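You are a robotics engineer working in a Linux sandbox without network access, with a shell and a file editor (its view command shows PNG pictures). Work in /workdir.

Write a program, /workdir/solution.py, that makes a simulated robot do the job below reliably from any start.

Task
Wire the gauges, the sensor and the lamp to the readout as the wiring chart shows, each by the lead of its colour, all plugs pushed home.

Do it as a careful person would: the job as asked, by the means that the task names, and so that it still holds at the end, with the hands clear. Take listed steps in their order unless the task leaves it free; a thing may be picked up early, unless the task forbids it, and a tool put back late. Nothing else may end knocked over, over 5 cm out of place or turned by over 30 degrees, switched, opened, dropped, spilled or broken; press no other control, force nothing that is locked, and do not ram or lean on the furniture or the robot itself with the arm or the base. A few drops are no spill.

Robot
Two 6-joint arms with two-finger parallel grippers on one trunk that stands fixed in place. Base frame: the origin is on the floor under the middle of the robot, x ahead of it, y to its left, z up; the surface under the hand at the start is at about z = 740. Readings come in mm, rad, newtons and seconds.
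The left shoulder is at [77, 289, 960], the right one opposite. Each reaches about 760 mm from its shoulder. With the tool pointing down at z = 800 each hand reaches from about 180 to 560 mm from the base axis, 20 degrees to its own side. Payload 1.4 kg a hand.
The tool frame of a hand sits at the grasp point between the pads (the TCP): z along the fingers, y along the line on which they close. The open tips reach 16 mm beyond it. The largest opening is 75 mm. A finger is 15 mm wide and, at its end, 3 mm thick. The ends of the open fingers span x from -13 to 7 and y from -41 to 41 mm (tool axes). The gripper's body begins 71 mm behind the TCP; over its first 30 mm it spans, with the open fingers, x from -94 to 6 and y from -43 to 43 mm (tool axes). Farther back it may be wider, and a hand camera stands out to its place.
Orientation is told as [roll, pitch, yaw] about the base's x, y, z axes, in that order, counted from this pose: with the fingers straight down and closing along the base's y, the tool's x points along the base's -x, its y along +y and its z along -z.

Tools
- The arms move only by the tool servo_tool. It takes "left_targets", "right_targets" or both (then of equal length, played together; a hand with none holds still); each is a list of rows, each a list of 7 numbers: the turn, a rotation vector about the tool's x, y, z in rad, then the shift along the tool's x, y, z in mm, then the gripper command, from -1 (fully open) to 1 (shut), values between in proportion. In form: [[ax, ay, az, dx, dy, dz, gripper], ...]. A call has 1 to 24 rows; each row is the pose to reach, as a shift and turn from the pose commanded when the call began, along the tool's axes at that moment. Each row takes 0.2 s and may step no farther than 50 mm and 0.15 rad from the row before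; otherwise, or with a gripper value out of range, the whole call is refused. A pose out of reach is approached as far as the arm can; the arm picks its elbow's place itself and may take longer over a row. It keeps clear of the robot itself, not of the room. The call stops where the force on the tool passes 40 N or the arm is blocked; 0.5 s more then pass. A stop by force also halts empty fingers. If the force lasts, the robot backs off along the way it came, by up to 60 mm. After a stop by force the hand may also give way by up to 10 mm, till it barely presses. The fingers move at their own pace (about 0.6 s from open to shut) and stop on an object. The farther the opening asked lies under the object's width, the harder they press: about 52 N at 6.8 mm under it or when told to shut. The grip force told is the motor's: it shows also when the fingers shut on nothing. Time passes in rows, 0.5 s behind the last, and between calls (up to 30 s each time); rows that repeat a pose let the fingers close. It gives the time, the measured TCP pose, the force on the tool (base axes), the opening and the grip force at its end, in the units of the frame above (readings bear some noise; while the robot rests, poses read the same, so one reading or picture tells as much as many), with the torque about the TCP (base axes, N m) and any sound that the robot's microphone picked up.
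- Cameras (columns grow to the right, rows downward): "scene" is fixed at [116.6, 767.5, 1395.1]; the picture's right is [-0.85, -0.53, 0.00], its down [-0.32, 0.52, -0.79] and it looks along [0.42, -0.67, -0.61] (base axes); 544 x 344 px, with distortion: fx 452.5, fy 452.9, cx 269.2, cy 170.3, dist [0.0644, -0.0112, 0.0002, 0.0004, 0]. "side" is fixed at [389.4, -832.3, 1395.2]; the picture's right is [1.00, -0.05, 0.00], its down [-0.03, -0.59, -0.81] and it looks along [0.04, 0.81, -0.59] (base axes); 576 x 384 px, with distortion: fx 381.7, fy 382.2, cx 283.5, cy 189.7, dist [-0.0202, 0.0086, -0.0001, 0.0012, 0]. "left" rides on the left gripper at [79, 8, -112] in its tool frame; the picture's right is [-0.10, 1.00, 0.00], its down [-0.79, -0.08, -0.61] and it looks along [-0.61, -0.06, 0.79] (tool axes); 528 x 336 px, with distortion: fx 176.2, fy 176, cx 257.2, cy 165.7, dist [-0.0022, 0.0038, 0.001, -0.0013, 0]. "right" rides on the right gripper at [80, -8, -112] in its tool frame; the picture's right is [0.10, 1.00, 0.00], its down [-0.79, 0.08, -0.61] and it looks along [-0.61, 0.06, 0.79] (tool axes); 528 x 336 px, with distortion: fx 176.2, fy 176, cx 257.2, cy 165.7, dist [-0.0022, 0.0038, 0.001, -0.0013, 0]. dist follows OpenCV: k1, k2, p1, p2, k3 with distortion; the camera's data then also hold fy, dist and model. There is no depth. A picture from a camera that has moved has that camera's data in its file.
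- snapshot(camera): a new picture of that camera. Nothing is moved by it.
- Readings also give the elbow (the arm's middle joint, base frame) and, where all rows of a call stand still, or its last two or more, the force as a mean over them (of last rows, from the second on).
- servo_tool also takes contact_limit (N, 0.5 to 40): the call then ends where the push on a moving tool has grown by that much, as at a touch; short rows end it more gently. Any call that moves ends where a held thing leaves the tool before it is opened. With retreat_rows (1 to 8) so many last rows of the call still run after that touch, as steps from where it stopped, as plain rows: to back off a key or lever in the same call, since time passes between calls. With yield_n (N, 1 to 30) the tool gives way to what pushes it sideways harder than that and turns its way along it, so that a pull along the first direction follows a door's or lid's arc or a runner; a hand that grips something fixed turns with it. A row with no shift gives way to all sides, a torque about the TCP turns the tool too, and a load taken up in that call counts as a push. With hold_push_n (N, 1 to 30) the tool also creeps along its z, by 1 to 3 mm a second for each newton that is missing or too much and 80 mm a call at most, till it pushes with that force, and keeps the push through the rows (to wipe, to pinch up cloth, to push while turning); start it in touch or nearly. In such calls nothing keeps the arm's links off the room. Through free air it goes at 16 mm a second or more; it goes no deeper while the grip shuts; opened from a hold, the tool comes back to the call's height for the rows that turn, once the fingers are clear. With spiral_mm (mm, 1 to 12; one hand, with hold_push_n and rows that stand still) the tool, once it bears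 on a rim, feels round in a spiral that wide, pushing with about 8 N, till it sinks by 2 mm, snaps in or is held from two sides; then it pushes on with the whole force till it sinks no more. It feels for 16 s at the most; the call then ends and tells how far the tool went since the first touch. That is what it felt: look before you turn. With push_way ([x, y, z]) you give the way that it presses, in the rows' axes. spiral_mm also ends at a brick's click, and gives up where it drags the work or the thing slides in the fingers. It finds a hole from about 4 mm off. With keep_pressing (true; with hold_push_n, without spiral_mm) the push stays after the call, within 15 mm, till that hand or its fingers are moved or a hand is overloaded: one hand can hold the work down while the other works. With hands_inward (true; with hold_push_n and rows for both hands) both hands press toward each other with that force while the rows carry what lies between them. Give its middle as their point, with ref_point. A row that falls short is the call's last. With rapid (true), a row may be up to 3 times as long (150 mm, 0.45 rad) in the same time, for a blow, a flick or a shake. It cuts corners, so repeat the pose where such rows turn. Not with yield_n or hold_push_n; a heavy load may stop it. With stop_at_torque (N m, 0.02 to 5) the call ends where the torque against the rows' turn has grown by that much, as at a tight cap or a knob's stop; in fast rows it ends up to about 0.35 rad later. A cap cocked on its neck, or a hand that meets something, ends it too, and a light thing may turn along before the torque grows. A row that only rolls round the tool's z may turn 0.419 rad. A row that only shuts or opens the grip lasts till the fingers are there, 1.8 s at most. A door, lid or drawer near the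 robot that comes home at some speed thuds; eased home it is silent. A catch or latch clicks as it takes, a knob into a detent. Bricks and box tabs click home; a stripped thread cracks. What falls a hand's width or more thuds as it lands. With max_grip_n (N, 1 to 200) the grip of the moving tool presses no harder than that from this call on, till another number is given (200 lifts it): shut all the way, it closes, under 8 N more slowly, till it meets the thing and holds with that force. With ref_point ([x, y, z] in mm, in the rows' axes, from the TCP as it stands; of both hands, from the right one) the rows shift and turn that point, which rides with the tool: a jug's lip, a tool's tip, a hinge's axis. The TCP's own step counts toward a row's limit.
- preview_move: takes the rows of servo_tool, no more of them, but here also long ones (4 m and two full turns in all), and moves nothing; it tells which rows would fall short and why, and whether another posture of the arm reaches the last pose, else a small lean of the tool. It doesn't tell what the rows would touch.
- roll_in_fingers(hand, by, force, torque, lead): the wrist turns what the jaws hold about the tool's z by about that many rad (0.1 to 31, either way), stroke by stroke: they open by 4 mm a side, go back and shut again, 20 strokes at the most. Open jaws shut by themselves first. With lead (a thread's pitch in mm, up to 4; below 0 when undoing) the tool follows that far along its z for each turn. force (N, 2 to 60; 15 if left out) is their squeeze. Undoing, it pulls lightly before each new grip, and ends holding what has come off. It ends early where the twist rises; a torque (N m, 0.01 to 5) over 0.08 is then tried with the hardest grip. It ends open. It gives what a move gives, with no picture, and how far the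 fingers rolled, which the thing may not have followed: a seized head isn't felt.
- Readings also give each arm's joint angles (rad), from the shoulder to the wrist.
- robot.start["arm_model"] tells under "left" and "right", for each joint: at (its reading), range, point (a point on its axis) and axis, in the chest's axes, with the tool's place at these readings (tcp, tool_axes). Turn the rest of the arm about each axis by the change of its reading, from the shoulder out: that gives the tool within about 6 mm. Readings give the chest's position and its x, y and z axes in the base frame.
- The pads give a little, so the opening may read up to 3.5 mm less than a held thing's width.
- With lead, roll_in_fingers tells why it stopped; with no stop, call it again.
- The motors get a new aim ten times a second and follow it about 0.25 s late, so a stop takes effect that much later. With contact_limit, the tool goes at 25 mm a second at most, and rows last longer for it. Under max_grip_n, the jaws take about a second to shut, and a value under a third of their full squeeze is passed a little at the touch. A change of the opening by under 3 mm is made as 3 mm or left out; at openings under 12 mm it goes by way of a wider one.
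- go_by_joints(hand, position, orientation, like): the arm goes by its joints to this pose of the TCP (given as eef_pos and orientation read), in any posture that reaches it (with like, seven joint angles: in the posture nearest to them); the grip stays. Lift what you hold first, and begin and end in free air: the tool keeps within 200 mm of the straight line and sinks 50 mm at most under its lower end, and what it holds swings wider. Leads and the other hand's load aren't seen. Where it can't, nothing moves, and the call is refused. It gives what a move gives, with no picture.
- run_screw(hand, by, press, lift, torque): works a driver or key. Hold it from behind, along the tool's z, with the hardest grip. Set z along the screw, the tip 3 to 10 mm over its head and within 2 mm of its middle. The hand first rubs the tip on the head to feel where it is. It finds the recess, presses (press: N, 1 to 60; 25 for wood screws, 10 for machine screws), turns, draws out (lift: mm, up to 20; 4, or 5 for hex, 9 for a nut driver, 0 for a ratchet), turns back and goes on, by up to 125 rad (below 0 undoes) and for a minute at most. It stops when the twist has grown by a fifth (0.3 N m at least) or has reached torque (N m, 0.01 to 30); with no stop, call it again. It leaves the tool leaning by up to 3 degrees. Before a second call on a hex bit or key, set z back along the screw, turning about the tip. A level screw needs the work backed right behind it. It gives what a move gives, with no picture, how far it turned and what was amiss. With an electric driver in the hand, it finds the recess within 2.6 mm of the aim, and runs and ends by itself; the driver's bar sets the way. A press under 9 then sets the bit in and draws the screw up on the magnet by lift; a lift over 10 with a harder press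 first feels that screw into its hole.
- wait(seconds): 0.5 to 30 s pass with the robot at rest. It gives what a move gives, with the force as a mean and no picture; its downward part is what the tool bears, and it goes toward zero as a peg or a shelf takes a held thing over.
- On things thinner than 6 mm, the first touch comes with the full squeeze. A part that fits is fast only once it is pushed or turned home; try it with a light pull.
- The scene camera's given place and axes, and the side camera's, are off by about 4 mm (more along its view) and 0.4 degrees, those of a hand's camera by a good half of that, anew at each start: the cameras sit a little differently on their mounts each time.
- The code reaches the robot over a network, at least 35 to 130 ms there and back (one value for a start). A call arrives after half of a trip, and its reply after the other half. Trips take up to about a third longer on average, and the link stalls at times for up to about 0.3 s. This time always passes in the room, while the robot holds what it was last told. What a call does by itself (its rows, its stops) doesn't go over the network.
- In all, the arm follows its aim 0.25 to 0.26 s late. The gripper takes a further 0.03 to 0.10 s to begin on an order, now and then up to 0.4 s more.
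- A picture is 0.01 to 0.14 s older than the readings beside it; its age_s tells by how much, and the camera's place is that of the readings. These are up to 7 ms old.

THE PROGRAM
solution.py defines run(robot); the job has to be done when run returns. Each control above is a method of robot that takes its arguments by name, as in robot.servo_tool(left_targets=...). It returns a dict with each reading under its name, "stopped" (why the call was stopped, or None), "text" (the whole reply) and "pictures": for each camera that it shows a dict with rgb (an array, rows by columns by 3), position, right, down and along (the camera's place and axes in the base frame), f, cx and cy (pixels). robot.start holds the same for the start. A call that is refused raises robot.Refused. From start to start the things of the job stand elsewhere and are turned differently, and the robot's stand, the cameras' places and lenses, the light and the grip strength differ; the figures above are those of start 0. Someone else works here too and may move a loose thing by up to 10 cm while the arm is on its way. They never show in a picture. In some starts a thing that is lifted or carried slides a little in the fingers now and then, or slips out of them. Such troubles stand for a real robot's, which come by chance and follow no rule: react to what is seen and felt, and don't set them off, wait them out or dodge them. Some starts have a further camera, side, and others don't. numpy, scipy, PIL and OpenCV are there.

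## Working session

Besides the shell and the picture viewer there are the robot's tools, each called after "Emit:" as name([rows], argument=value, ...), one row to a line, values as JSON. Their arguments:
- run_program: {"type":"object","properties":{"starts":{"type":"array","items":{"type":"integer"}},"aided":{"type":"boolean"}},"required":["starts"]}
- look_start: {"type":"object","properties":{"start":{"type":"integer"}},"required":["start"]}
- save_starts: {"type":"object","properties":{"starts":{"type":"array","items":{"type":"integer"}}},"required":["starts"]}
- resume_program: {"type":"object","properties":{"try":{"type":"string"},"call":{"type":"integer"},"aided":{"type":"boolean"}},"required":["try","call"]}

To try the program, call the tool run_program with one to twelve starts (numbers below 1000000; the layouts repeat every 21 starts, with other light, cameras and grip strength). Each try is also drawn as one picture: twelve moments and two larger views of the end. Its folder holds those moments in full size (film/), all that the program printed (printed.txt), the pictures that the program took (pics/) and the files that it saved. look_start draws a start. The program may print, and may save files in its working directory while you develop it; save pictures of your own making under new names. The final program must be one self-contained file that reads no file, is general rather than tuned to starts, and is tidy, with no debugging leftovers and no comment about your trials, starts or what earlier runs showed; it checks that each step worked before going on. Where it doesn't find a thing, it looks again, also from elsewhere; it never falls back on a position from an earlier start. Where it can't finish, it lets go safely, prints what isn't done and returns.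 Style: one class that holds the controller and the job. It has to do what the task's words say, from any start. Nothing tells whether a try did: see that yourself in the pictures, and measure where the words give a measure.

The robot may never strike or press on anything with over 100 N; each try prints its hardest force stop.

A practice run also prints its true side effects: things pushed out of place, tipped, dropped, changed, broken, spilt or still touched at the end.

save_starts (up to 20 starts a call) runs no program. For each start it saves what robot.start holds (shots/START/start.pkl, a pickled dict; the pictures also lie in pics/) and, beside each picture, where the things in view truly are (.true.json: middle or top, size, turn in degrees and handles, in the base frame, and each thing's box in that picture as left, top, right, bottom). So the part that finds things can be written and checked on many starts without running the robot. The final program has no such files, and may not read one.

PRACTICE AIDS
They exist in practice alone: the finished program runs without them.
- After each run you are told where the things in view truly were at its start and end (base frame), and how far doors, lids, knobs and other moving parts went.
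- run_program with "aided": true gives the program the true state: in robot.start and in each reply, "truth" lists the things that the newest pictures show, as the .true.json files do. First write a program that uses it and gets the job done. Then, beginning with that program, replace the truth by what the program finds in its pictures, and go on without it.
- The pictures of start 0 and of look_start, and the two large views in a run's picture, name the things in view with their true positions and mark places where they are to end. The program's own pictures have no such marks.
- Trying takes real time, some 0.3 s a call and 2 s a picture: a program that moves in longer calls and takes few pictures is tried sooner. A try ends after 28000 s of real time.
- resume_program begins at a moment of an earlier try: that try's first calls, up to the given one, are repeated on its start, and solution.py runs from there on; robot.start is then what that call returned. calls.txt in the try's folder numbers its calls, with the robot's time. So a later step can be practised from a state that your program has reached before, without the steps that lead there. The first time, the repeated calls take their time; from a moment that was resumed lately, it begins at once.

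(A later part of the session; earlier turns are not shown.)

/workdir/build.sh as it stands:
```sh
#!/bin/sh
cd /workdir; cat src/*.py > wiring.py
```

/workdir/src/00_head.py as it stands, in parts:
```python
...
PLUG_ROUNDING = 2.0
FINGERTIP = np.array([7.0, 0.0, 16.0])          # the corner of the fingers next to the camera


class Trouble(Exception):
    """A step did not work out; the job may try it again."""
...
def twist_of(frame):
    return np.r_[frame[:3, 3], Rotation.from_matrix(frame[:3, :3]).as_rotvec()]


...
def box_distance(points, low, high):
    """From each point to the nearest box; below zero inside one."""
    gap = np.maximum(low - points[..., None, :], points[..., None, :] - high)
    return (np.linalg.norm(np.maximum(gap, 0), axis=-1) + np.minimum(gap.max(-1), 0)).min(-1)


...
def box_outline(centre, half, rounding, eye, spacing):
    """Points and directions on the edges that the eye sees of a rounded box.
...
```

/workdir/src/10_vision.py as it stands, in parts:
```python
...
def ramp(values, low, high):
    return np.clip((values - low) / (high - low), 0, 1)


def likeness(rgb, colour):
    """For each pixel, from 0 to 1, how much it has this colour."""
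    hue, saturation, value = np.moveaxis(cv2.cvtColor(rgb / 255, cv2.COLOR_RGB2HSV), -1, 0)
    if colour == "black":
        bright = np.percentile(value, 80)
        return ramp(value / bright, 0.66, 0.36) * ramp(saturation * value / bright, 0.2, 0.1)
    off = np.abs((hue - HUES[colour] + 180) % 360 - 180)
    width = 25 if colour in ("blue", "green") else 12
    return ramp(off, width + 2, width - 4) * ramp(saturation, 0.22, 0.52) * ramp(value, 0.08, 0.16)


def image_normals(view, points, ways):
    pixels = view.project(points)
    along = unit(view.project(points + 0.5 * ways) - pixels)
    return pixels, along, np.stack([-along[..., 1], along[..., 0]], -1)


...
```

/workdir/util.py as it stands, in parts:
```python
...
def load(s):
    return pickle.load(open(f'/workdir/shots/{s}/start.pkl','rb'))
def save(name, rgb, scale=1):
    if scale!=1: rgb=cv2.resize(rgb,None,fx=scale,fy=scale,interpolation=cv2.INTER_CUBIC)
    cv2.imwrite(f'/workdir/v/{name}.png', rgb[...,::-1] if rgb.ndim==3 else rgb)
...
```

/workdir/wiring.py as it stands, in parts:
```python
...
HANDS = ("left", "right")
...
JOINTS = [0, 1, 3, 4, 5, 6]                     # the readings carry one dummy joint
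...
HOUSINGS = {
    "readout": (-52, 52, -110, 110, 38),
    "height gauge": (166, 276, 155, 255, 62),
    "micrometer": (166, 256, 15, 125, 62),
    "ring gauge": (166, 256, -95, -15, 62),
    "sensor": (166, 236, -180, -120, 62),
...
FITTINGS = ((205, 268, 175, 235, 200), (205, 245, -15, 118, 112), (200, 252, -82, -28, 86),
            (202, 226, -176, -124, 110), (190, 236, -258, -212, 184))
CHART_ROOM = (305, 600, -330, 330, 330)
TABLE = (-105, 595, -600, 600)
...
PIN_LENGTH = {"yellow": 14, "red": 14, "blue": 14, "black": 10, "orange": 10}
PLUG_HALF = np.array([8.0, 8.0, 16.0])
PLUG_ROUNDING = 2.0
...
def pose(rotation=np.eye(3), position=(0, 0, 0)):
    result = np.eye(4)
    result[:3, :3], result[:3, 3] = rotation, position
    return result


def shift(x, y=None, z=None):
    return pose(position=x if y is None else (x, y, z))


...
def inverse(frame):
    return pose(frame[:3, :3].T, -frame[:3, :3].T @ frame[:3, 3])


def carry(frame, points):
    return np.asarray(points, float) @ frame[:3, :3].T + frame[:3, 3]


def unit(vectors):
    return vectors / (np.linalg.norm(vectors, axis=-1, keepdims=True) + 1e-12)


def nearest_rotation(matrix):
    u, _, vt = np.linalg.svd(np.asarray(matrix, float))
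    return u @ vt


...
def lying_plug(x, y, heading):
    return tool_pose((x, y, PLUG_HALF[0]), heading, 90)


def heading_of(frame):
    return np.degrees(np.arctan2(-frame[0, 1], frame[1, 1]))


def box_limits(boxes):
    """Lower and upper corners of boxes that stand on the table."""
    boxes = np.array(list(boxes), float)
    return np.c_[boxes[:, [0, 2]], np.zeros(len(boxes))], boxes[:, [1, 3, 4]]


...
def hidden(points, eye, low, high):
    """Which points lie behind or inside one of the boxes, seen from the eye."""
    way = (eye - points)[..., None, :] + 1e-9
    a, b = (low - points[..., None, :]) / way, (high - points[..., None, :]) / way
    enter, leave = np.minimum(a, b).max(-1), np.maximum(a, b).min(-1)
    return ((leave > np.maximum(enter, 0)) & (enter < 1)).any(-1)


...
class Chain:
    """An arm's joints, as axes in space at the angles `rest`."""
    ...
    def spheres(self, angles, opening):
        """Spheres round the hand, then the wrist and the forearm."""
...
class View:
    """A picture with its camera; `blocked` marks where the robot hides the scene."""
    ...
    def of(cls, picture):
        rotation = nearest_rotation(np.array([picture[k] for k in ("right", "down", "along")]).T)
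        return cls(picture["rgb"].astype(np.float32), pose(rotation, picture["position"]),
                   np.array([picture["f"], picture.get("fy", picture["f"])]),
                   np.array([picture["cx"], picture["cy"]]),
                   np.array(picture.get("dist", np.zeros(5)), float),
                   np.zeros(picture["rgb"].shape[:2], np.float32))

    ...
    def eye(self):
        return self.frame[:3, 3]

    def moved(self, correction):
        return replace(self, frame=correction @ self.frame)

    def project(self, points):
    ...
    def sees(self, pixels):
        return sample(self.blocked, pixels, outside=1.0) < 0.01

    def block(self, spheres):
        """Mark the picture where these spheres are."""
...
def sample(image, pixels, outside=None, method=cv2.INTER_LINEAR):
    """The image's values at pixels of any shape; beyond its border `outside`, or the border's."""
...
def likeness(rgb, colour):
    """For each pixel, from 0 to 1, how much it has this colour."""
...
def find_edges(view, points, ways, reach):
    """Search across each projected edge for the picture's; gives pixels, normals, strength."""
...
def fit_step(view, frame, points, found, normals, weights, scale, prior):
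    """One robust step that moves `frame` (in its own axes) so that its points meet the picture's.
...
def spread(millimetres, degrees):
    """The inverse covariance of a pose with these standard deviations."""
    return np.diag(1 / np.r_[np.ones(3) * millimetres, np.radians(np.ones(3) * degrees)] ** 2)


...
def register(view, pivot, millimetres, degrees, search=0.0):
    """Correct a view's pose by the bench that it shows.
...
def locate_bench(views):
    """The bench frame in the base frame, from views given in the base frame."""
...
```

```bash
cd /workdir; cat > src/20_plugs.py <<'E'
def plug_parts(colour):
    """Boxes (centre, half size, rounding) for a plug's body, strain relief and pin."""
    pin = PIN_LENGTH[colour]
    radius = 1.75 if pin > 12 else 2.75
    return ((np.zeros(3), PLUG_HALF, PLUG_ROUNDING),
            (np.array([0, 0, -22.0]), np.array([4, 4, 6.0]), 3.0),
            (np.array([0, 0, 16 + pin / 2]), np.array([radius, radius, pin / 2]), radius - 0.2))


def box_corners(centre, half):
    return centre + half * np.array([(x, y, z) for x in (1, -1) for y in (1, -1) for z in (1, -1)])


def plan_view(view, image, middle, size, step):
    """The image as a map of the plane of the plugs' axes, and where the view sees that plane."""
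    xs, ys = (np.arange(-s, s + 0.01, step) + m for s, m in zip(size, middle))
    grid = np.stack(np.meshgrid(xs, ys, [PLUG_HALF[0]]), -1)[:, :, 0]
    pixels = view.project(grid)
    low, high = box_limits([*HOUSINGS.values(), *FITTINGS, CHART_ROOM])
    seen = view.sees(pixels) & ~hidden(grid, view.eye, low - 2, high + 2)
    seen &= (grid - view.eye) @ view.frame[:3, 2] > 20
    return grid, sample(image, pixels), seen


def plug_template(colour, heading, slant, size):
    """How a lying plug looks on a map of 1 mm steps: colour, darkness and the weight of each."""
    frame = lying_plug(0, 0, heading)

    def drawn(centre, half):
        corners = carry(frame, box_corners(np.array(centre), np.array(half)))
        flat = corners[:, :2] + np.outer(corners[:, 2] - PLUG_HALF[0], slant) + size
        image = np.zeros((2 * size + 1,) * 2, np.float32)
        cv2.fillConvexPoly(image, cv2.convexHull((flat * 16).astype(np.int32)), 1, shift=4)
        return image

    body = drawn((0, 0, 0), PLUG_HALF - 0.8)
    relief = drawn((0, 0, -22), (2.5, 3.5, 6)) * (1 - body)
    cable = drawn((0, 0, -32), (1.5, 2, 4)) * (1 - body) * (1 - relief)
    weight = cv2.dilate(np.maximum(drawn((0, 0, 0), PLUG_HALF), drawn((0, 0, -2), (3, 4, 28))),
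                        np.ones((9, 9)))
    tint = body + cable + (relief if colour == "black" else 0)
    dark = tint if colour == "black" else relief
    return [cv2.GaussianBlur(image, (0, 0), 1.0) for image in (tint, dark)] + [weight]


def match_plug(view, colour, maps, middle, headings, reach):
    """The best fitting lying plug near a place: its score (1 is perfect) and its pose."""
    size = 46
    grid, images, seen = plan_view(view, maps, middle, (size + reach,) * 2, 1.0)
    slant = np.clip((middle - view.eye[:2]) / (view.eye[2] - PLUG_HALF[0]), -3.5, 3.5)
    seen = seen.astype(np.float32)
    best = (-1, None)
    for heading in headings:
        tint, dark, weight = plug_template(colour, heading, slant, size)
        miss = 0
        for image, model in ((images[..., 0], tint), (images[..., 1], dark)):
            terms = ((image ** 2 * seen, weight), (-2 * image * seen, model * weight),
                     (seen, model ** 2 * weight), (0.35 - 0.35 * seen, model * weight))
            miss = miss + sum(cv2.matchTemplate(a, b, cv2.TM_CCORR) for a, b in terms)
        score = 1 - miss / (tint ** 2 + dark ** 2).sum()
        row, column = np.unravel_index(score.argmax(), score.shape)
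        if score[row, column] > best[0]:
            best = (score[row, column], lying_plug(*grid[row + size, column + size, :2], heading))
    return best


def find_plugs(view, colour, middle=None, size=None):
    """The plugs of a colour that lie on the table, as (score, pose), the surest first."""
    if middle is None:
        bounds = np.reshape(TABLE, (2, 2))
        middle, size = bounds.mean(1), np.ptp(bounds, axis=1) / 2
    maps = np.dstack([likeness(view.rgb, c) for c in (colour, "black")]).astype(np.float32)
    grid, image, seen = plan_view(view, maps[..., 0].copy(), middle, size, 2.0)
    seen &= on_table(grid, 2)
    bulk = cv2.blur(image * seen, (6, 6))
    count, labels = cv2.connectedComponents((bulk > 0.62).astype(np.uint8))
    plugs = []
    for label in range(1, count):
        places = grid[labels == label][:, :2]
        while 0 < len(places) < 900:
            place = places[np.linalg.norm(places - places.mean(0), axis=1).argmin()]
            score, plug = match_plug(view, colour, maps, place, range(0, 360, 12), 14)
            if score > 0.3:
                plugs.append(match_plug(view, colour, maps, plug[:2, 3],
                                        heading_of(plug) + np.arange(-9, 10, 3), 3))
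            places = places[np.linalg.norm(places - place, axis=1) > 26]
    plugs.sort(key=lambda found: -found[0])
    return [(score, plug) for k, (score, plug) in enumerate(plugs)
            if all(np.linalg.norm(plug[:2, 3] - other[:2, 3]) > 15 for _, other in plugs[:k])]


def on_table(points, margin):
    x0, x1, y0, y1 = TABLE
    x, y = points[..., 0], points[..., 1]
    return (x > x0 + margin) & (x < x1 - margin) & (y > y0 + margin) & (y < y1 - margin)


E
./build.sh; cat > t7.py <<'E'
import time, pickle, numpy as np, json, glob, sys
from wiring import *; import util
np.set_printoptions(precision=2,suppress=True,linewidth=200)
def chain(d,h,base):
    m=d['arm_model'][h]; T=base@shift(d['chest position'])
    return Chain(np.array(m['at'])[JOINTS],np.array(m['range'])[JOINTS],carry(T,np.array(m['point'])[JOINTS]),unit(np.array(m['axis'])[JOINTS])@T[:3,:3].T,T@pose(nearest_rotation(np.array(m['tool_axes']).T),m['tcp']))
if __name__=='__main__':
  TP=[];FP=[];miss=0;t0=time.time()
  for s in range(0,21):
    d=util.load(s); vs=[View.of(d['pictures'][c]) for c in ('scene','side')]; b=locate_bench(vs)
    for v,c in zip(vs,('scene','side')):
        v=v.moved(inverse(b))
        for h in HANDS: ch=chain(d,h,inverse(b)); v.block(ch.spheres(ch.rest,75))
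        cor,n=register(v,np.array([100,0,30.]),10,1); v=v.moved(cor)
        th=[t for t in json.load(open(f'shots/{s}/pics/000_{c}.true.json'))['things'] if 'plug' in t['name']]
        for col in PIN_LENGTH:
            tr=[t for t in th if col in t['name']]; hit=set()
            for sc,p in find_plugs(v,col):
                P=(b@p); e=[np.linalg.norm(P[:2,3]-t['centre'][:2]) for t in tr]
                if e and min(e)<22:
                    k=int(np.argmin(e)); hit.add(k); t=tr[k]; lead=[x for x in json.load(open(f'shots/{s}/pics/000_{c}.true.json'))['things'] if x['name']==col+' lead']
                    cs=np.array(lead[0]['corners'])[:,:2]; tail=cs[np.linalg.norm(cs-t['centre'][:2],axis=1).argmin()]; u=t['centre'][:2]-tail
                    dh=(heading_of(P)-np.degrees(np.arctan2(u[1],u[0]))+180)%360-180
                    TP.append((sc,min(e),abs(dh),col=='black'))
                    if abs(dh)>25: print('heading',s,c,col,round(sc,2),round(dh))
                else: print('FP',s,c,col,round(sc,2),p[:2,3])
            for k,t in enumerate(tr):
                if k not in hit and 'box' in t: print('miss',s,c,col,t['centre'],t['box'])
  TP=np.array(TP); print(len(TP),np.percentile(TP,[2,10,50,90,98],axis=0),np.percentile(TP[TP[:,3]>0,0],[2,10,50]),time.time()-t0)
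E
python3 t7.py
```

```text
< truncated: earlier output is in /tmp/bash_jobs.1000/e9c53d71558f/stdout >
 [-62.  47.]
FP 9 scene black 0.67 [586. 482.]
FP 9 scene black 0.67 [586. 525.]
FP 9 scene black 0.66 [145. 320.]
FP 9 scene black 0.66 [585. 458.]
FP 9 scene black 0.65 [585. 408.]
FP 9 scene black 0.62 [166. 264.]
FP 9 scene black 0.59 [239. 271.]
FP 9 scene black 0.57 [-48. 249.]
FP 9 scene black 0.57 [195. 270.]
FP 9 scene black 0.32 [ 23. 208.]
miss 9 scene black [684.0, -228.0, 748.0] [232, 112, 242, 119]
heading 9 scene orange 0.69 -80
FP 9 side black 0.78 [-49. 186.]
FP 9 side black 0.76 [-47. 259.]
FP 9 side black 0.75 [-102.  217.]
FP 9 side black 0.75 [-76. -33.]
FP 9 side black 0.74 [ -79. -149.]
FP 9 side black 0.7 [-83.  76.]
FP 9 side black 0.69 [-56. 353.]
FP 9 side black 0.68 [-85.  29.]
FP 9 side black 0.66 [ 77. 278.]
FP 9 side black 0.63 [200. 603.]
FP 9 side black 0.53 [-10. 603.]
FP 9 side black 0.46 [ 16. 602.]
FP 9 side black 0.38 [ 42. 602.]
FP 9 side black 0.35 [152. 602.]
FP 9 side black 0.35 [125. 609.]
FP 9 side black 0.35 [ 79. 608.]
miss 9 side black [684.0, -228.0, 748.0] [291, 321, 311, 331]
miss 9 side black [612.0, -194.0, 748.0] [281, 291, 300, 301]
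heading 9 side orange 0.93 -71
FP 10 scene black 0.82 [ 184. -111.]
FP 10 scene black 0.81 [ 218. -113.]
FP 10 scene black 0.8 [187.  -4.]
FP 10 scene black 0.78 [ 184. -201.]
FP 10 scene black 0.77 [-105. -555.]
FP 10 scene black 0.75 [-61.  79.]
FP 10 scene black 0.74 [-66.  31.]
FP 10 scene black 0.7 [255. 272.]
FP 10 scene black 0.7 [201. 274.]
FP 10 scene black 0.69 [250. 141.]
FP 10 scene black 0.67 [175. 140.]
FP 10 scene black 0.56 [230. 142.]
miss 10 scene black [674.0, -391.0, 748.0] [318, 74, 330, 87]
heading 10 side blue 0.55 168
heading 10 side blue 0.5 170
FP 10 side black 0.83 [ -78. -367.]
FP 10 side black 0.78 [ 33. 119.]
FP 10 side black 0.77 [-30. 118.]
FP 10 side black 0.73 [186. 267.]
FP 10 side black 0.73 [261. 268.]
FP 10 side black 0.7 [ -34. -386.]
FP 10 side black 0.66 [ 238. -587.]
FP 10 side black 0.63 [ -10. -585.]
FP 10 side black 0.61 [ 348. -588.]
FP 10 side black 0.58 [208. 270.]
FP 10 side black 0.54 [ 206. -586.]
FP 10 side black 0.52 [  16. -584.]
FP 10 side black 0.52 [  60. -596.]
FP 10 side black 0.51 [  79. -597.]
FP 10 side black 0.51 [ 106. -583.]
FP 10 side black 0.5 [ 143. -596.]
FP 10 side black 0.46 [205. 366.]
FP 10 side black 0.37 [138. 323.]
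miss 10 side black [674.0, -391.0, 748.0] [196, 137, 204, 146]
heading 11 scene blue 0.7 177
heading 11 scene blue 0.68 174
FP 11 scene blue 0.31 [ 142. -606.]
FP 11 scene black 0.85 [ -32. -453.]
FP 11 scene black 0.79 [ -29. -316.]
FP 11 scene black 0.77 [ -3. 124.]
FP 11 scene black 0.76 [587. 349.]
FP 11 scene black 0.76 [587. 452.]
FP 11 scene black 0.75 [262. 268.]
FP 11 scene black 0.75 [187. 265.]
FP 11 scene black 0.74 [ -58. -574.]
FP 11 scene black 0.73 [ -51. -299.]
FP 11 scene black 0.71 [ 28. 118.]
FP 11 scene black 0.71 [-100. -364.]
FP 11 scene black 0.71 [-30. 117.]
FP 11 scene black 0.68 [-101. -239.]
FP 11 scene black 0.67 [590. 396.]
FP 11 scene black 0.66 [ 336. -591.]
FP 11 scene black 0.64 [  20. -606.]
FP 11 scene black 0.63 [ 186. -587.]
FP 11 scene black 0.63 [ -10. -598.]
FP 11 scene black 0.63 [ 248. -591.]
FP 11 scene black 0.62 [ 308. -597.]
FP 11 scene black 0.6 [212. 270.]
FP 11 scene black 0.54 [  47. -599.]
FP 11 scene black 0.54 [ 156. -597.]
FP 11 scene black 0.53 [ 119. -584.]
FP 11 scene black 0.51 [ 106. -599.]
FP 11 scene black 0.47 [278. 359.]
heading 11 scene orange 0.83 -178
FP 11 side black 0.75 [255. 353.]
FP 11 side black 0.74 [165. 139.]
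FP 11 side black 0.73 [177. 459.]
FP 11 side black 0.73 [152.  77.]
FP 11 side black 0.72 [158.   8.]
FP 11 side black 0.71 [162. -11.]
FP 11 side black 0.71 [ 211. -267.]
FP 11 side black 0.71 [154. -46.]
FP 11 side black 0.7 [169. -85.]
FP 11 side black 0.7 [164. 219.]
FP 11 side black 0.68 [196. 365.]
FP 11 side black 0.63 [  -3. -114.]
heading 12 scene red 0.72 -177
FP 12 scene black 0.79 [ -61. -392.]
FP 12 scene black 0.78 [267. 134.]
FP 12 scene black 0.77 [-94. 263.]
FP 12
Still running in the background as job /tmp/bash_jobs.1000/e9c53d71558f (pid 1705).
```

```bash
cd /workdir; kill -- -$(cat /tmp/bash_jobs.1000/e9c53d71558f/pid); python3 - <<'E'
s=open('src/10_vision.py').read()
s=s.replace('''        bright = np.percentile(value, 80)
        return ramp(value / bright, 0.66, 0.36) * ramp(saturation * value / bright, 0.2, 0.1)
''','''        around = cv2.morphologyEx(cv2.blur(value, (3, 3)), cv2.MORPH_CLOSE, np.ones((41, 41)))
        value = value / (around + 0.02)
        return ramp(value, 0.7, 0.3) * ramp(saturation * value, 0.2, 0.1)
''')
open('src/10_vision.py','w').write(s)
E
cat > src/20_plugs.py <<'E'
def on_table(points, margin):
    x0, x1, y0, y1 = TABLE
    x, y = points[..., 0], points[..., 1]
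    return (x > x0 + margin) & (x < x1 - margin) & (y > y0 + margin) & (y < y1 - margin)


def on_plane(view, pixels, height):
    rays = view.rays(pixels)
    return view.eye + rays * (height - view.eye[2]) / np.minimum(rays[:, 2:], -1e-3)


def table_map(view, height, step, middle=None, size=None):
    """Points of a level plane over the table, their pixels, and which of them the view sees."""
    if middle is None:
        bounds = np.reshape(TABLE, (2, 2))
        middle, size = bounds.mean(1), np.ptp(bounds, axis=1) / 2
    xs, ys = (np.arange(-s, s + 0.01, step) + m for s, m in zip(size * np.ones(2), middle))
    grid = np.stack(np.meshgrid(xs, ys, [height]), -1)[:, :, 0]
    pixels = view.project(grid)
    seen = view.sees(pixels) & on_table(grid, 2) & ((grid - view.eye) @ view.frame[:3, 2] > 20)
    low, high = box_limits([*HOUSINGS.values(), *FITTINGS, CHART_ROOM])
    seen[seen] = ~hidden(grid[seen], view.eye, low - 1, high + 1)
    return grid, pixels, seen


def plug_outline(view, plug):
    """The silhouette of a plug's body: points and ways in its frame, pixels, outward normals."""
    points, ways, outer = box_outline(np.zeros(3), PLUG_HALF, PLUG_ROUNDING,
                                      carry(inverse(plug), view.eye), 3)
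    points, ways = points[outer], ways[outer]
    pixels, _, normals = image_normals(view, carry(plug, points), ways @ plug[:3, :3].T)
    normals *= np.sign(((pixels - view.project(plug[:3, 3])) * normals).sum(1))[:, None]
    return points, ways, pixels, normals


def match_plug(view, tint, dark, plugs, reach, step):
    """Which of these plug poses, shifted in the picture, fits best: score, pose and pixel."""
    steps = np.arange(-reach, reach + 0.01, step)
    moves = np.stack(np.meshgrid(steps, steps), -1).reshape(-1, 1, 2)
    marked = np.maximum(tint, dark)
    best = (-1, None, None)
    for plug in plugs:
        _, _, rim, normals = plug_outline(view, plug)
        middle = view.project(plug[:3, 3])
        inside, outside = (sample(tint, rim + k * normals + moves) for k in (-1.5, 1.5))
        shape = (np.clip(1.6 * (inside - outside), -0.5, 1) * view.sees(rim + moves)).mean(1)
        filled = sample(tint, (rim + middle) / 2 + moves).mean(1)
        hull = cv2.convexHull((rim + normals).astype(np.float32))
        ends = []
        for sign in (-1, 1):
            line = view.project(carry(plug, [(0, 0, sign * z) for z in range(20, 42, 3)]))
            free = [cv2.pointPolygonTest(hull, tuple(map(float, p)), False) < 0 for p in line]
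            ends.append(sample(marked, line + moves) @ free / max(sum(free), 1))
        score = filled * (0.7 * shape + 0.3 * np.clip(1.5 * (ends[0] - ends[1]), -1, 1))
        if score.max() > best[0]:
            best = (score.max(), plug, middle + moves[score.argmax(), 0])
    return best


def find_plugs(view, colour, middle=None, size=None):
    """The plugs of a colour that lie on the table, as (score, pose), the surest first."""
    tint, dark = (likeness(view.rgb, c).astype(np.float32) for c in (colour, "black"))
    grid, pixels, seen = table_map(view, PLUG_HALF[0], 2.0, middle, size)
    bulk = cv2.blur(sample(tint, pixels) * seen, (7, 7))
    peaks = np.argwhere((bulk > 0.55) & (bulk == cv2.dilate(bulk, np.ones((9, 9)))))
    plugs, tried = [], []
    for row, column in sorted(peaks, key=lambda peak: -bulk[tuple(peak)]):
        place = grid[row, column]
        if len(tried) > 40 or any(np.linalg.norm(place - other) < 12 for other in tried):
            continue
        tried.append(place)
        scale = view.focal[0] / ((place - view.eye) @ view.frame[:3, 2])
        heading = 0
        for turns, reach, step in ((range(0, 360, 15), 14, 2), (range(-9, 10, 3), 3, 0.75)):
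            guesses = [lying_plug(*place[:2], heading + angle) for angle in turns]
            score, plug, pixel = match_plug(view, tint, dark, guesses, reach * scale, step * scale)
            place, heading = on_plane(view, pixel, PLUG_HALF[0])[0], heading_of(plug)
            if score < 0.3:
                break
        if score > 0.45:
            plugs.append((score, lying_plug(*place[:2], heading)))
    plugs.sort(key=lambda found: -found[0])
    return [(score, plug) for k, (score, plug) in enumerate(plugs)
            if all(np.linalg.norm(plug[:2, 3] - other[:2, 3]) > 17 for _, other in plugs[:k])]


E
./build.sh; sed -i 's/range(0,21)/range(0,21,2)/' t7.py; timeout 300 python3 t7.py > t7.out; grep -c FP t7.out; grep -c miss t7.out; grep FP t7.out | sort -k5 -r | head -12; grep -v FP t7.out | tail -40 | cut -c1-90
```

```text
169
26
FP 18 scene red 0.99 [229.   328.43]
FP 18 scene yellow 0.98 [ 58.29 170.69]
FP 18 scene red 0.97 [147.25 325.97]
FP 18 scene yellow 0.96 [-20.48 177.34]
FP 18 side blue 0.96 [  56.25 -307.29]
FP 18 side blue 0.95 [ 136.08 -310.91]
FP 0 scene black 0.94 [178.62 -20.91]
FP 14 scene black 0.93 [183.55 -25.54]
FP 20 scene black 0.92 [185.55 -24.87]
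FP 2 scene black 0.92 [ 10.66 599.68]
FP 16 scene black 0.9 [183.73 -25.71]
FP 18 scene orange 0.9 [ 124.56 -188.79]
miss 6 side blue [400.0, -295.0, 748.0] [359, 174, 369, 182]
heading 6 side black 0.7 34
heading 6 side orange 0.61 -168
miss 8 scene blue [494.0, -388.0, 748.0] [210, 108, 214, 117]
miss 8 scene black [687.0, -377.0, 748.0] [164, 120, 172, 129]
heading 8 side yellow 0.77 174
miss 10 scene black [674.0, -391.0, 748.0] [318, 74, 330, 87]
heading 10 side blue 0.53 165
heading 10 side blue 0.52 170
miss 10 side black [674.0, -391.0, 748.0] [196, 137, 204, 146]
heading 10 side orange 0.78 170
heading 12 scene red 0.74 -39
heading 14 scene orange 0.9 25
heading 14 side red 0.92 -174
miss 14 side red [605.0, 376.0, 748.0] [332, 126, 337, 131]
heading 16 scene blue 0.89 -156
heading 16 side red 0.94 -165
heading 16 side orange 0.9 -74
miss 18 scene yellow [412.0, 249.0, 748.0] [235, 236, 258, 250]
miss 18 scene yellow [332.0, 257.0, 748.0] [261, 252, 285, 268]
miss 18 scene red [581.0, 407.0, 748.0] [115, 236, 142, 250]
miss 18 scene red [501.0, 403.0, 748.0] [140, 250, 167, 266]
miss 18 scene blue [488.0, -262.0, 748.0] [350, 160, 364, 168]
miss 18 scene orange [477.0, -105.0, 748.0] [321, 176, 333, 186]
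miss 18 scene orange [397.0, -107.0, 748.0] [347, 185, 360, 194]
miss 18 side red [581.0, 407.0, 748.0] [244, 160, 250, 166]
miss 18 side red [501.0, 403.0, 748.0] [231, 168, 242, 175]
miss 18 side blue [488.0, -262.0, 748.0] [368, 240, 383, 249]
miss 18 side blue [408.0, -257.0, 748.0] [354, 252, 368, 262]
heading 18 side orange 0.6 121
heading 20 scene blue 0.87 -169
miss 20 scene black [726.0, -248.0, 748.0] [260, 120, 268, 129]
miss 20 side blue [428.0, -209.0, 748.0] [261, 133, 266, 145]
miss 20 side blue [359.0, -177.0, 748.0] [280, 137, 285, 149]
miss 20 side black [726.0, -248.0, 748.0] [181, 136, 188, 147]
175 [[  0.53   1.     0.     0.  ]
 [  0.68   2.58   0.24   0.  ]
 [  0.95   5.47   1.56   0.  ]
 [  1.    12.06  72.94   1.  ]
 [  1.    19.54 170.08   1.  ]] [0.49 0.67 0.96] 53.536139726638794
```

```bash
cd /workdir; python3 - <<'E'
s=open('src/20_plugs.py').read()
s=s.replace('''        if score > 0.45:
''','''        free = box_distance(place, *box_limits(HOUSINGS.values())) > 5 and on_table(place, 4)
        if score > 0.45 and free:
''')
s+='''def fit_plug(view, colour, plug, information, reach=3):
    """Refine a plug's pose on the edges of its body; gives the pose and the share that fits."""
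    prior = (plug, information)
    tint = likeness(view.rgb, colour).astype(np.float32)
    for reach in (reach, reach, 2, 2, 1.5, 1.5):
        points, ways, pixels, outward = plug_outline(view, plug)
        found, normals, strength = find_edges(view, carry(plug, points), ways @ plug[:3, :3].T,
                                              reach)
        drop = sample(tint, found - 2 * outward) - sample(tint, found + 2.5 * outward)
        weights = 6 * ramp(strength, 8, 30) * ramp(drop, 0.1, 0.5)
        plug, error, _ = fit_step(view, plug, points, found, normals, weights, reach / 2, prior)
    return plug, np.mean((np.abs(error) < 0.7) & (weights > 1))


def find_fingertips(view, tool):
    """How far the camera truly sits from where it is said to, in the tool frame, or None.

    The open fingers are matched as dark wedges before a lighter ground.
    """
    grey = np.log(view.rgb.mean(2) + 10)
    steps = np.arange(-6, 6.01, 0.25)
    moves = np.stack(np.meshgrid(steps, steps), -1).reshape(-1, 1, 2)
    tips, found = [], []
    for side in (1, -1):
        corners = carry(tool, FINGER_OUTLINE * (1, side, 1))
        line = np.vstack([np.linspace(a, b, 9)[1:-1] for a, b in zip(corners, corners[1:])])
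        pixels, _, normals = image_normals(view, line, unit(np.diff(corners, axis=0)).repeat(7, 0))
        normals *= np.sign(((pixels - view.project(corners).mean(0)) * normals).sum(1))[:, None]
        step = sample(grey, pixels + normals + moves) - sample(grey, pixels - normals + moves)
        score = step.reshape(len(moves), -1, 7).mean(2)
        best = score.mean(1).argmax()
        if score[best].min() < 0.3:
            return None
        tips.append(corners[1:3].mean(0))
        found.append(view.project(tips[-1]) + moves[best, 0])
    tips, found = carry(inverse(tool), tips).repeat(2, 0), np.repeat(found, 2, 0)
    frame = tool
    for _ in range(3):
        frame = fit_step(view, frame, tips, found, np.tile(np.eye(2), (2, 1)), np.full(4, 10.0),
                         20, (tool, spread(2.5, 0.01)))[0]
    return twist_of(inverse(frame) @ tool)[:3]


'''
open('src/20_plugs.py','w').write(s)
s=open('src/00_head.py').read()
s=s.replace('''next to the camera
''','''next to the camera
# The end of an open finger as its camera sees it.
FINGER_OUTLINE = np.array([(7, 37.5, -2), (7, 37.5, 16), (7, 40, 16), (7, 46, -2)], float)
''')
open('src/00_head.py','w').write(s)
E
./build.sh; cat > t8.py <<'E'
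from wiring import *; import util
np.set_printoptions(precision=2,suppress=True,linewidth=200)
def toolof(d,h): return pose(Rotation.from_euler('xyz',d[h+'_orientation']).as_matrix()@np.diag([-1,1,-1]),d[h+'_eef_pos'])
ims=[];E=[]
for s in range(40):
    d=util.load(s)
    for h in HANDS:
        v=View.of(d['pictures'][h]); T=toolof(d,h); e=find_fingertips(v,T)
        if e is not None: E.append(e)
        if s in(3,7,20) and e is not None:
            v=v.moved(T@shift(e)@inverse(T)); k=8
            im=cv2.resize((255*(v.rgb/255)**.6).astype(np.uint8),None,fx=k,fy=k,interpolation=cv2.INTER_CUBIC)
            for side in(1,-1):
                u=(v.project(carry(T,FINGER_OUTLINE*(1,side,1)))+.5)*k; cv2.polylines(im,[u.astype(np.int32)],False,(255,0,255))
                c=u[1].astype(int); ims.append(im[c[1]-40:c[1]+220,c[0]-130:c[0]+130])
print(len(E),np.mean(E,0),np.std(E,0)); util.save('a',util.grid(ims,6))
E
python3 t8.py
```

```text
1 [ 5.13  1.36 -6.37] [0. 0. 0.]Traceback (most recent call last):
  File "/workdir/t8.py", line 16, in <module>
    print(len(E),np.mean(E,0),np.std(E,0)); util.save('a',util.grid(ims,6))
                                                          ~~~~~~~~~^^^^^^^
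  File "/workdir/util.py", line 8, in grid
    h=max(i.shape[0] for i in ims); w=max(i.shape[1] for i in ims)
ValueError: max() iterable argument is empty
```

View /workdir/v/a.png

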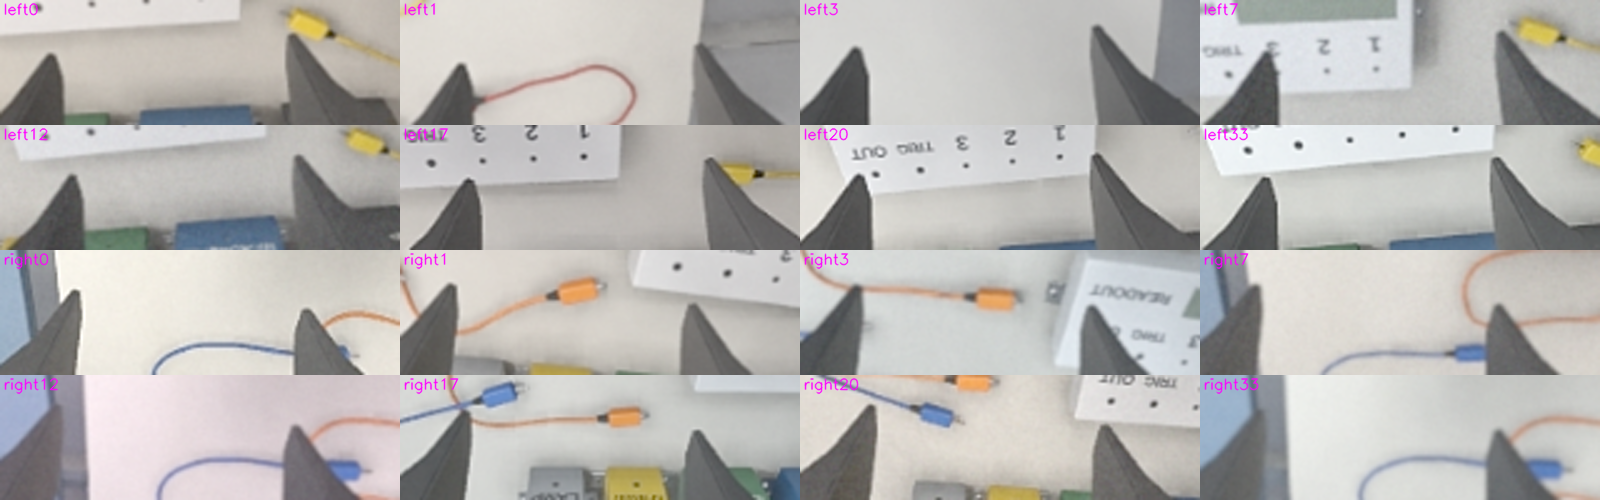

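```bash
cd /workdir && ls && cat build.sh && cat src/00_head.py
```

```text
Cs.pkl
O.pkl
__pycache__
build.sh
cam.py
dev.py
fitrig.py
handfit.py
kin.py
pics
rig.pkl
runs
shots
show.py
solution.py
src
start0
t1.py
t2.py
t3.py
t4.py
t5.py
t6.py
t7.out
t7.py
t8.py
util.py
v
wiring.py
#!/bin/sh
cd /workdir; cat src/*.py > wiring.py
"""Wire the gauges, the sensor and the lamp to the readout.

All planning is done in the bench frame: its origin is on the table under the middle of the
readout, x points at the instruments and z up.  Lengths are in mm, poses are 4 x 4 matrices.
A plug's frame sits in the middle of its body, with z along the pin and y across the fingers.
"""
from dataclasses import dataclass, replace

import cv2
import numpy as np
from scipy.spatial.transform import Rotation

HANDS = ("left", "right")
SIDE = {"left": 1, "right": -1}
JOINTS = [0, 1, 3, 4, 5, 6]                     # the readings carry one dummy joint
STIFFNESS = np.array([330e3, 400e3, 300e3, 16e3, 15e3, 15e3])      # N mm / rad
TABLE_HEIGHT = 740.0
FULL_OPENING = 75.0

# Housings as x0, x1, y0, y1, height.
HOUSINGS = {
    "readout": (-52, 52, -110, 110, 38),
    "height gauge": (166, 276, 155, 255, 62),
    "micrometer": (166, 256, 15, 125, 62),
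    "ring gauge": (166, 256, -95, -15, 62),
    "sensor": (166, 236, -180, -120, 62),
    "lamp": (166, 236, -265, -205, 62),
}
HOUSING_ROUNDING = 1.5
DISPLAY = (-41, -13, -22, 98)
# What stands on the housings, and the room that the chart takes.
FITTINGS = ((205, 268, 175, 235, 200), (205, 245, -15, 118, 112), (200, 252, -82, -28, 86),
            (202, 226, -176, -124, 110), (190, 236, -258, -212, 184))
CHART_ROOM = (305, 600, -330, 330, 330)
TABLE = (-105, 595, -600, 600)
SHELF = (-200, 162, -440, 440, 800, 875)        # the robot's own, in the base frame

DEVICE_SOCKETS = {name: (166, (box[2] + box[3]) / 2, 32)
                  for name, box in HOUSINGS.items() if name != "readout"}
READOUT_SOCKETS = {name: (31, y, 38)
                   for name, y in zip(("1", "2", "3", "TRIG", "OUT"), (80, 40, 0, -40, -80))}
SOCKETS = {**DEVICE_SOCKETS, **READOUT_SOCKETS}
WIDE_SOCKETS = ("sensor", "lamp", "TRIG", "OUT")

HUES = {"red": 2, "orange": 24.5, "yellow": 48, "blue": 221, "green": 135}
PIN_LENGTH = {"yellow": 14, "red": 14, "blue": 14, "black": 10, "orange": 10}
PLUG_HALF = np.array([8.0, 8.0, 16.0])
PLUG_ROUNDING = 2.0
FINGERTIP = np.array([7.0, 0.0, 16.0])          # the corner of the fingers next to the camera
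# The end of an open finger as its camera sees it.
FINGER_OUTLINE = np.array([(7, 37.5, -2), (7, 37.5, 16), (7, 40, 16), (7, 46, -2)], float)


class Trouble(Exception):
    """A step did not work out; the job may try it again."""


# ---------------------------------------------------------------- geometry

def pose(rotation=np.eye(3), position=(0, 0, 0)):
    result = np.eye(4)
    result[:3, :3], result[:3, 3] = rotation, position
    return result


def shift(x, y=None, z=None):
    return pose(position=x if y is None else (x, y, z))


def turn(vector):
    return pose(cv2.Rodrigues(np.asarray(vector, float))[0])


def screw(twist):
    """The pose for a shift (mm) and a rotation vector (rad), given as six numbers."""
    return shift(twist[:3]) @ turn(twist[3:])


def twist_of(frame):
    return np.r_[frame[:3, 3], Rotation.from_matrix(frame[:3, :3]).as_rotvec()]


def inverse(frame):
    return pose(frame[:3, :3].T, -frame[:3, :3].T @ frame[:3, 3])


def carry(frame, points):
    return np.asarray(points, float) @ frame[:3, :3].T + frame[:3, 3]


def unit(vectors):
    return vectors / (np.linalg.norm(vectors, axis=-1, keepdims=True) + 1e-12)


def nearest_rotation(matrix):
    u, _, vt = np.linalg.svd(np.asarray(matrix, float))
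    return u @ vt


def tool_pose(position, heading=0.0, tilt=0.0):
    """Fingers down, then leaning forward by tilt, the whole turned to heading (degrees)."""
    return (shift(position) @ turn([0, 0, np.radians(heading)])
            @ turn([0, np.radians(180 - tilt), 0]))


def lying_plug(x, y, heading):
    return tool_pose((x, y, PLUG_HALF[0]), heading, 90)


def heading_of(frame):
    return np.degrees(np.arctan2(-frame[0, 1], frame[1, 1]))


def box_limits(boxes):
    """Lower and upper corners of boxes that stand on the table."""
    boxes = np.array(list(boxes), float)
    return np.c_[boxes[:, [0, 2]], np.zeros(len(boxes))], boxes[:, [1, 3, 4]]


def box_distance(points, low, high):
    """From each point to the nearest box; below zero inside one."""
    gap = np.maximum(low - points[..., None, :], points[..., None, :] - high)
    return (np.linalg.norm(np.maximum(gap, 0), axis=-1) + np.minimum(gap.max(-1), 0)).min(-1)


def hidden(points, eye, low, high):
    """Which points lie behind or inside one of the boxes, seen from the eye."""
    way = (eye - points)[..., None, :] + 1e-9
    a, b = (low - points[..., None, :]) / way, (high - points[..., None, :]) / way
    enter, leave = np.minimum(a, b).max(-1), np.maximum(a, b).min(-1)
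    return ((leave > np.maximum(enter, 0)) & (enter < 1)).any(-1)


def box_outline(centre, half, rounding, eye, spacing):
    """Points and directions on the edges that the eye sees of a rounded box.

    The third result tells which of them are on its silhouette.
    """
    points, ways, outer = [], [], []
    for axis in range(3):
        a, b = (axis + 1) % 3, (axis + 2) % 3
        reach = half[axis] - rounding - 0.5
        steps = np.linspace(-reach, reach, max(3, int(2 * reach / spacing)))
        for sign_a, sign_b in ((1, 1), (1, -1), (-1, 1), (-1, -1)):
            out = np.zeros(3)
            out[a], out[b] = sign_a, sign_b
            core = centre + out * (half - rounding)
            facing = (eye - core) * out
            seen = int(facing[a] > rounding) + int(facing[b] > rounding)
            if not seen:
                continue
            way = np.eye(3)[axis]
            normal = unit(out if seen == 2 else np.cross(way, eye - core))
            normal = normal * np.sign(normal @ out)
            points += [core + rounding * normal + s * way for s in steps]
            ways += [way] * len(steps)
            outer += [seen == 1] * len(steps)
    return np.array(points), np.array(ways), np.array(outer)


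def hand_spheres(opening):
    """Spheres (x, y, z, radius) that wrap the gripper and its camera, in the tool frame."""
    gap = opening / 2
    finger = [(3, 2, 12, 4), (-6, 2, 12, 4), (0, 4, 1, 7), (-14, 4, 0, 7), (-4, 6, -16, 10),
              (-26, 5, -16, 9), (-8, 10, -42, 15), (-42, 9, -38, 13), (-66, 8, -50, 10),
              (-87, 6, -58, 8)]
    fingers = [(x, side * (gap + y), z, r) for x, y, z, r in finger for side in (1, -1)]
    body = [(x, y, -76, 16) for x in (-10, -44, -78) for y in (-30, 0, 30)]
    body += [(-44, 0, z, 33) for z in (-105, -140, -175)]
    camera = [(x, 0, -120, 8) for x in (5, 25, 45, 62)] + [(86, 0, -120, 21)]
    return np.array(fingers + body + camera, float)


@dataclass
class Chain:
    """An arm's joints, as axes in space at the angles `rest`."""

    rest: np.ndarray
    limits: np.ndarray
    points: np.ndarray
    axes: np.ndarray
    tool: np.ndarray

    def links(self, angles):
        """The tool's pose, and each joint's point and axis."""
        frame, points, axes = np.eye(4), [], []
        for point, axis, angle in zip(self.points, self.axes, angles - self.rest):
            points.append(frame[:3, :3] @ point + frame[:3, 3])
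            axes.append(frame[:3, :3] @ axis)
            rotation = cv2.Rodrigues(axis * angle)[0]
            frame = frame @ pose(rotation, point - rotation @ point)
        return frame @ self.tool, np.array(points), np.array(axes)

    def jacobian(self, angles):
        tool, points, axes = self.links(angles)
        return tool, np.vstack([np.cross(axes, tool[:3, 3] - points).T, axes.T])

    def solve(self, goal, seed=None):
        """Joint angles for a tool pose, or None if the arm cannot take it."""
        if seed is None:
            offset = goal[:3, 3] - self.points[0]
            azimuth = np.arctan2(offset[1], offset[0])
            roll = (np.radians(heading_of(goal)) - azimuth + np.pi) % (2 * np.pi) - np.pi
            seed = np.array([azimuth * self.axes[0, 2], 0.7, 1.5, 0.5, np.pi / 2,
                             -np.clip(roll, -1.6, 1.6) * self.axes[0, 2]])
        weights = np.array([1, 1, 1, 200, 200, 200.0])
        angles = seed
        for _ in range(25):
            tool, jacobian = self.jacobian(angles)
            error = weights * np.r_[goal[:3, 3] - tool[:3, 3], twist_of(goal @ inverse(tool))[3:]]
            if np.abs(error).max() < 0.05:
                return angles
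            jacobian = jacobian * weights[:, None]
            step = np.linalg.solve(jacobian.T @ jacobian + 25 * np.eye(6), jacobian.T @ error)
            angles = np.clip(angles + step * min(1, 0.5 / np.abs(step).max()), *self.limits.T)
        return None

    def slack(self, angles):
        """How far (degrees) the nearest joint is from its stop."""
        return np.degrees(np.minimum(angles - self.limits[:, 0], self.limits[:, 1] - angles).min())

    def spheres(self, angles, opening):
        """Spheres round the hand, then the wrist and the forearm."""
        tool, points, axes = self.links(angles)
        hand = hand_spheres(opening)
        hand[:, :3] = carry(tool, hand[:, :3])
        arm = [(*(points[4] + 25 * axes[4]), 38), (*(points[3] + points[4]) / 2, 38)]
        arm += [(*(points[3] + s * (points[2] - points[3])), 42) for s in np.linspace(0, 1, 6)]
        return np.vstack([hand, arm])
```

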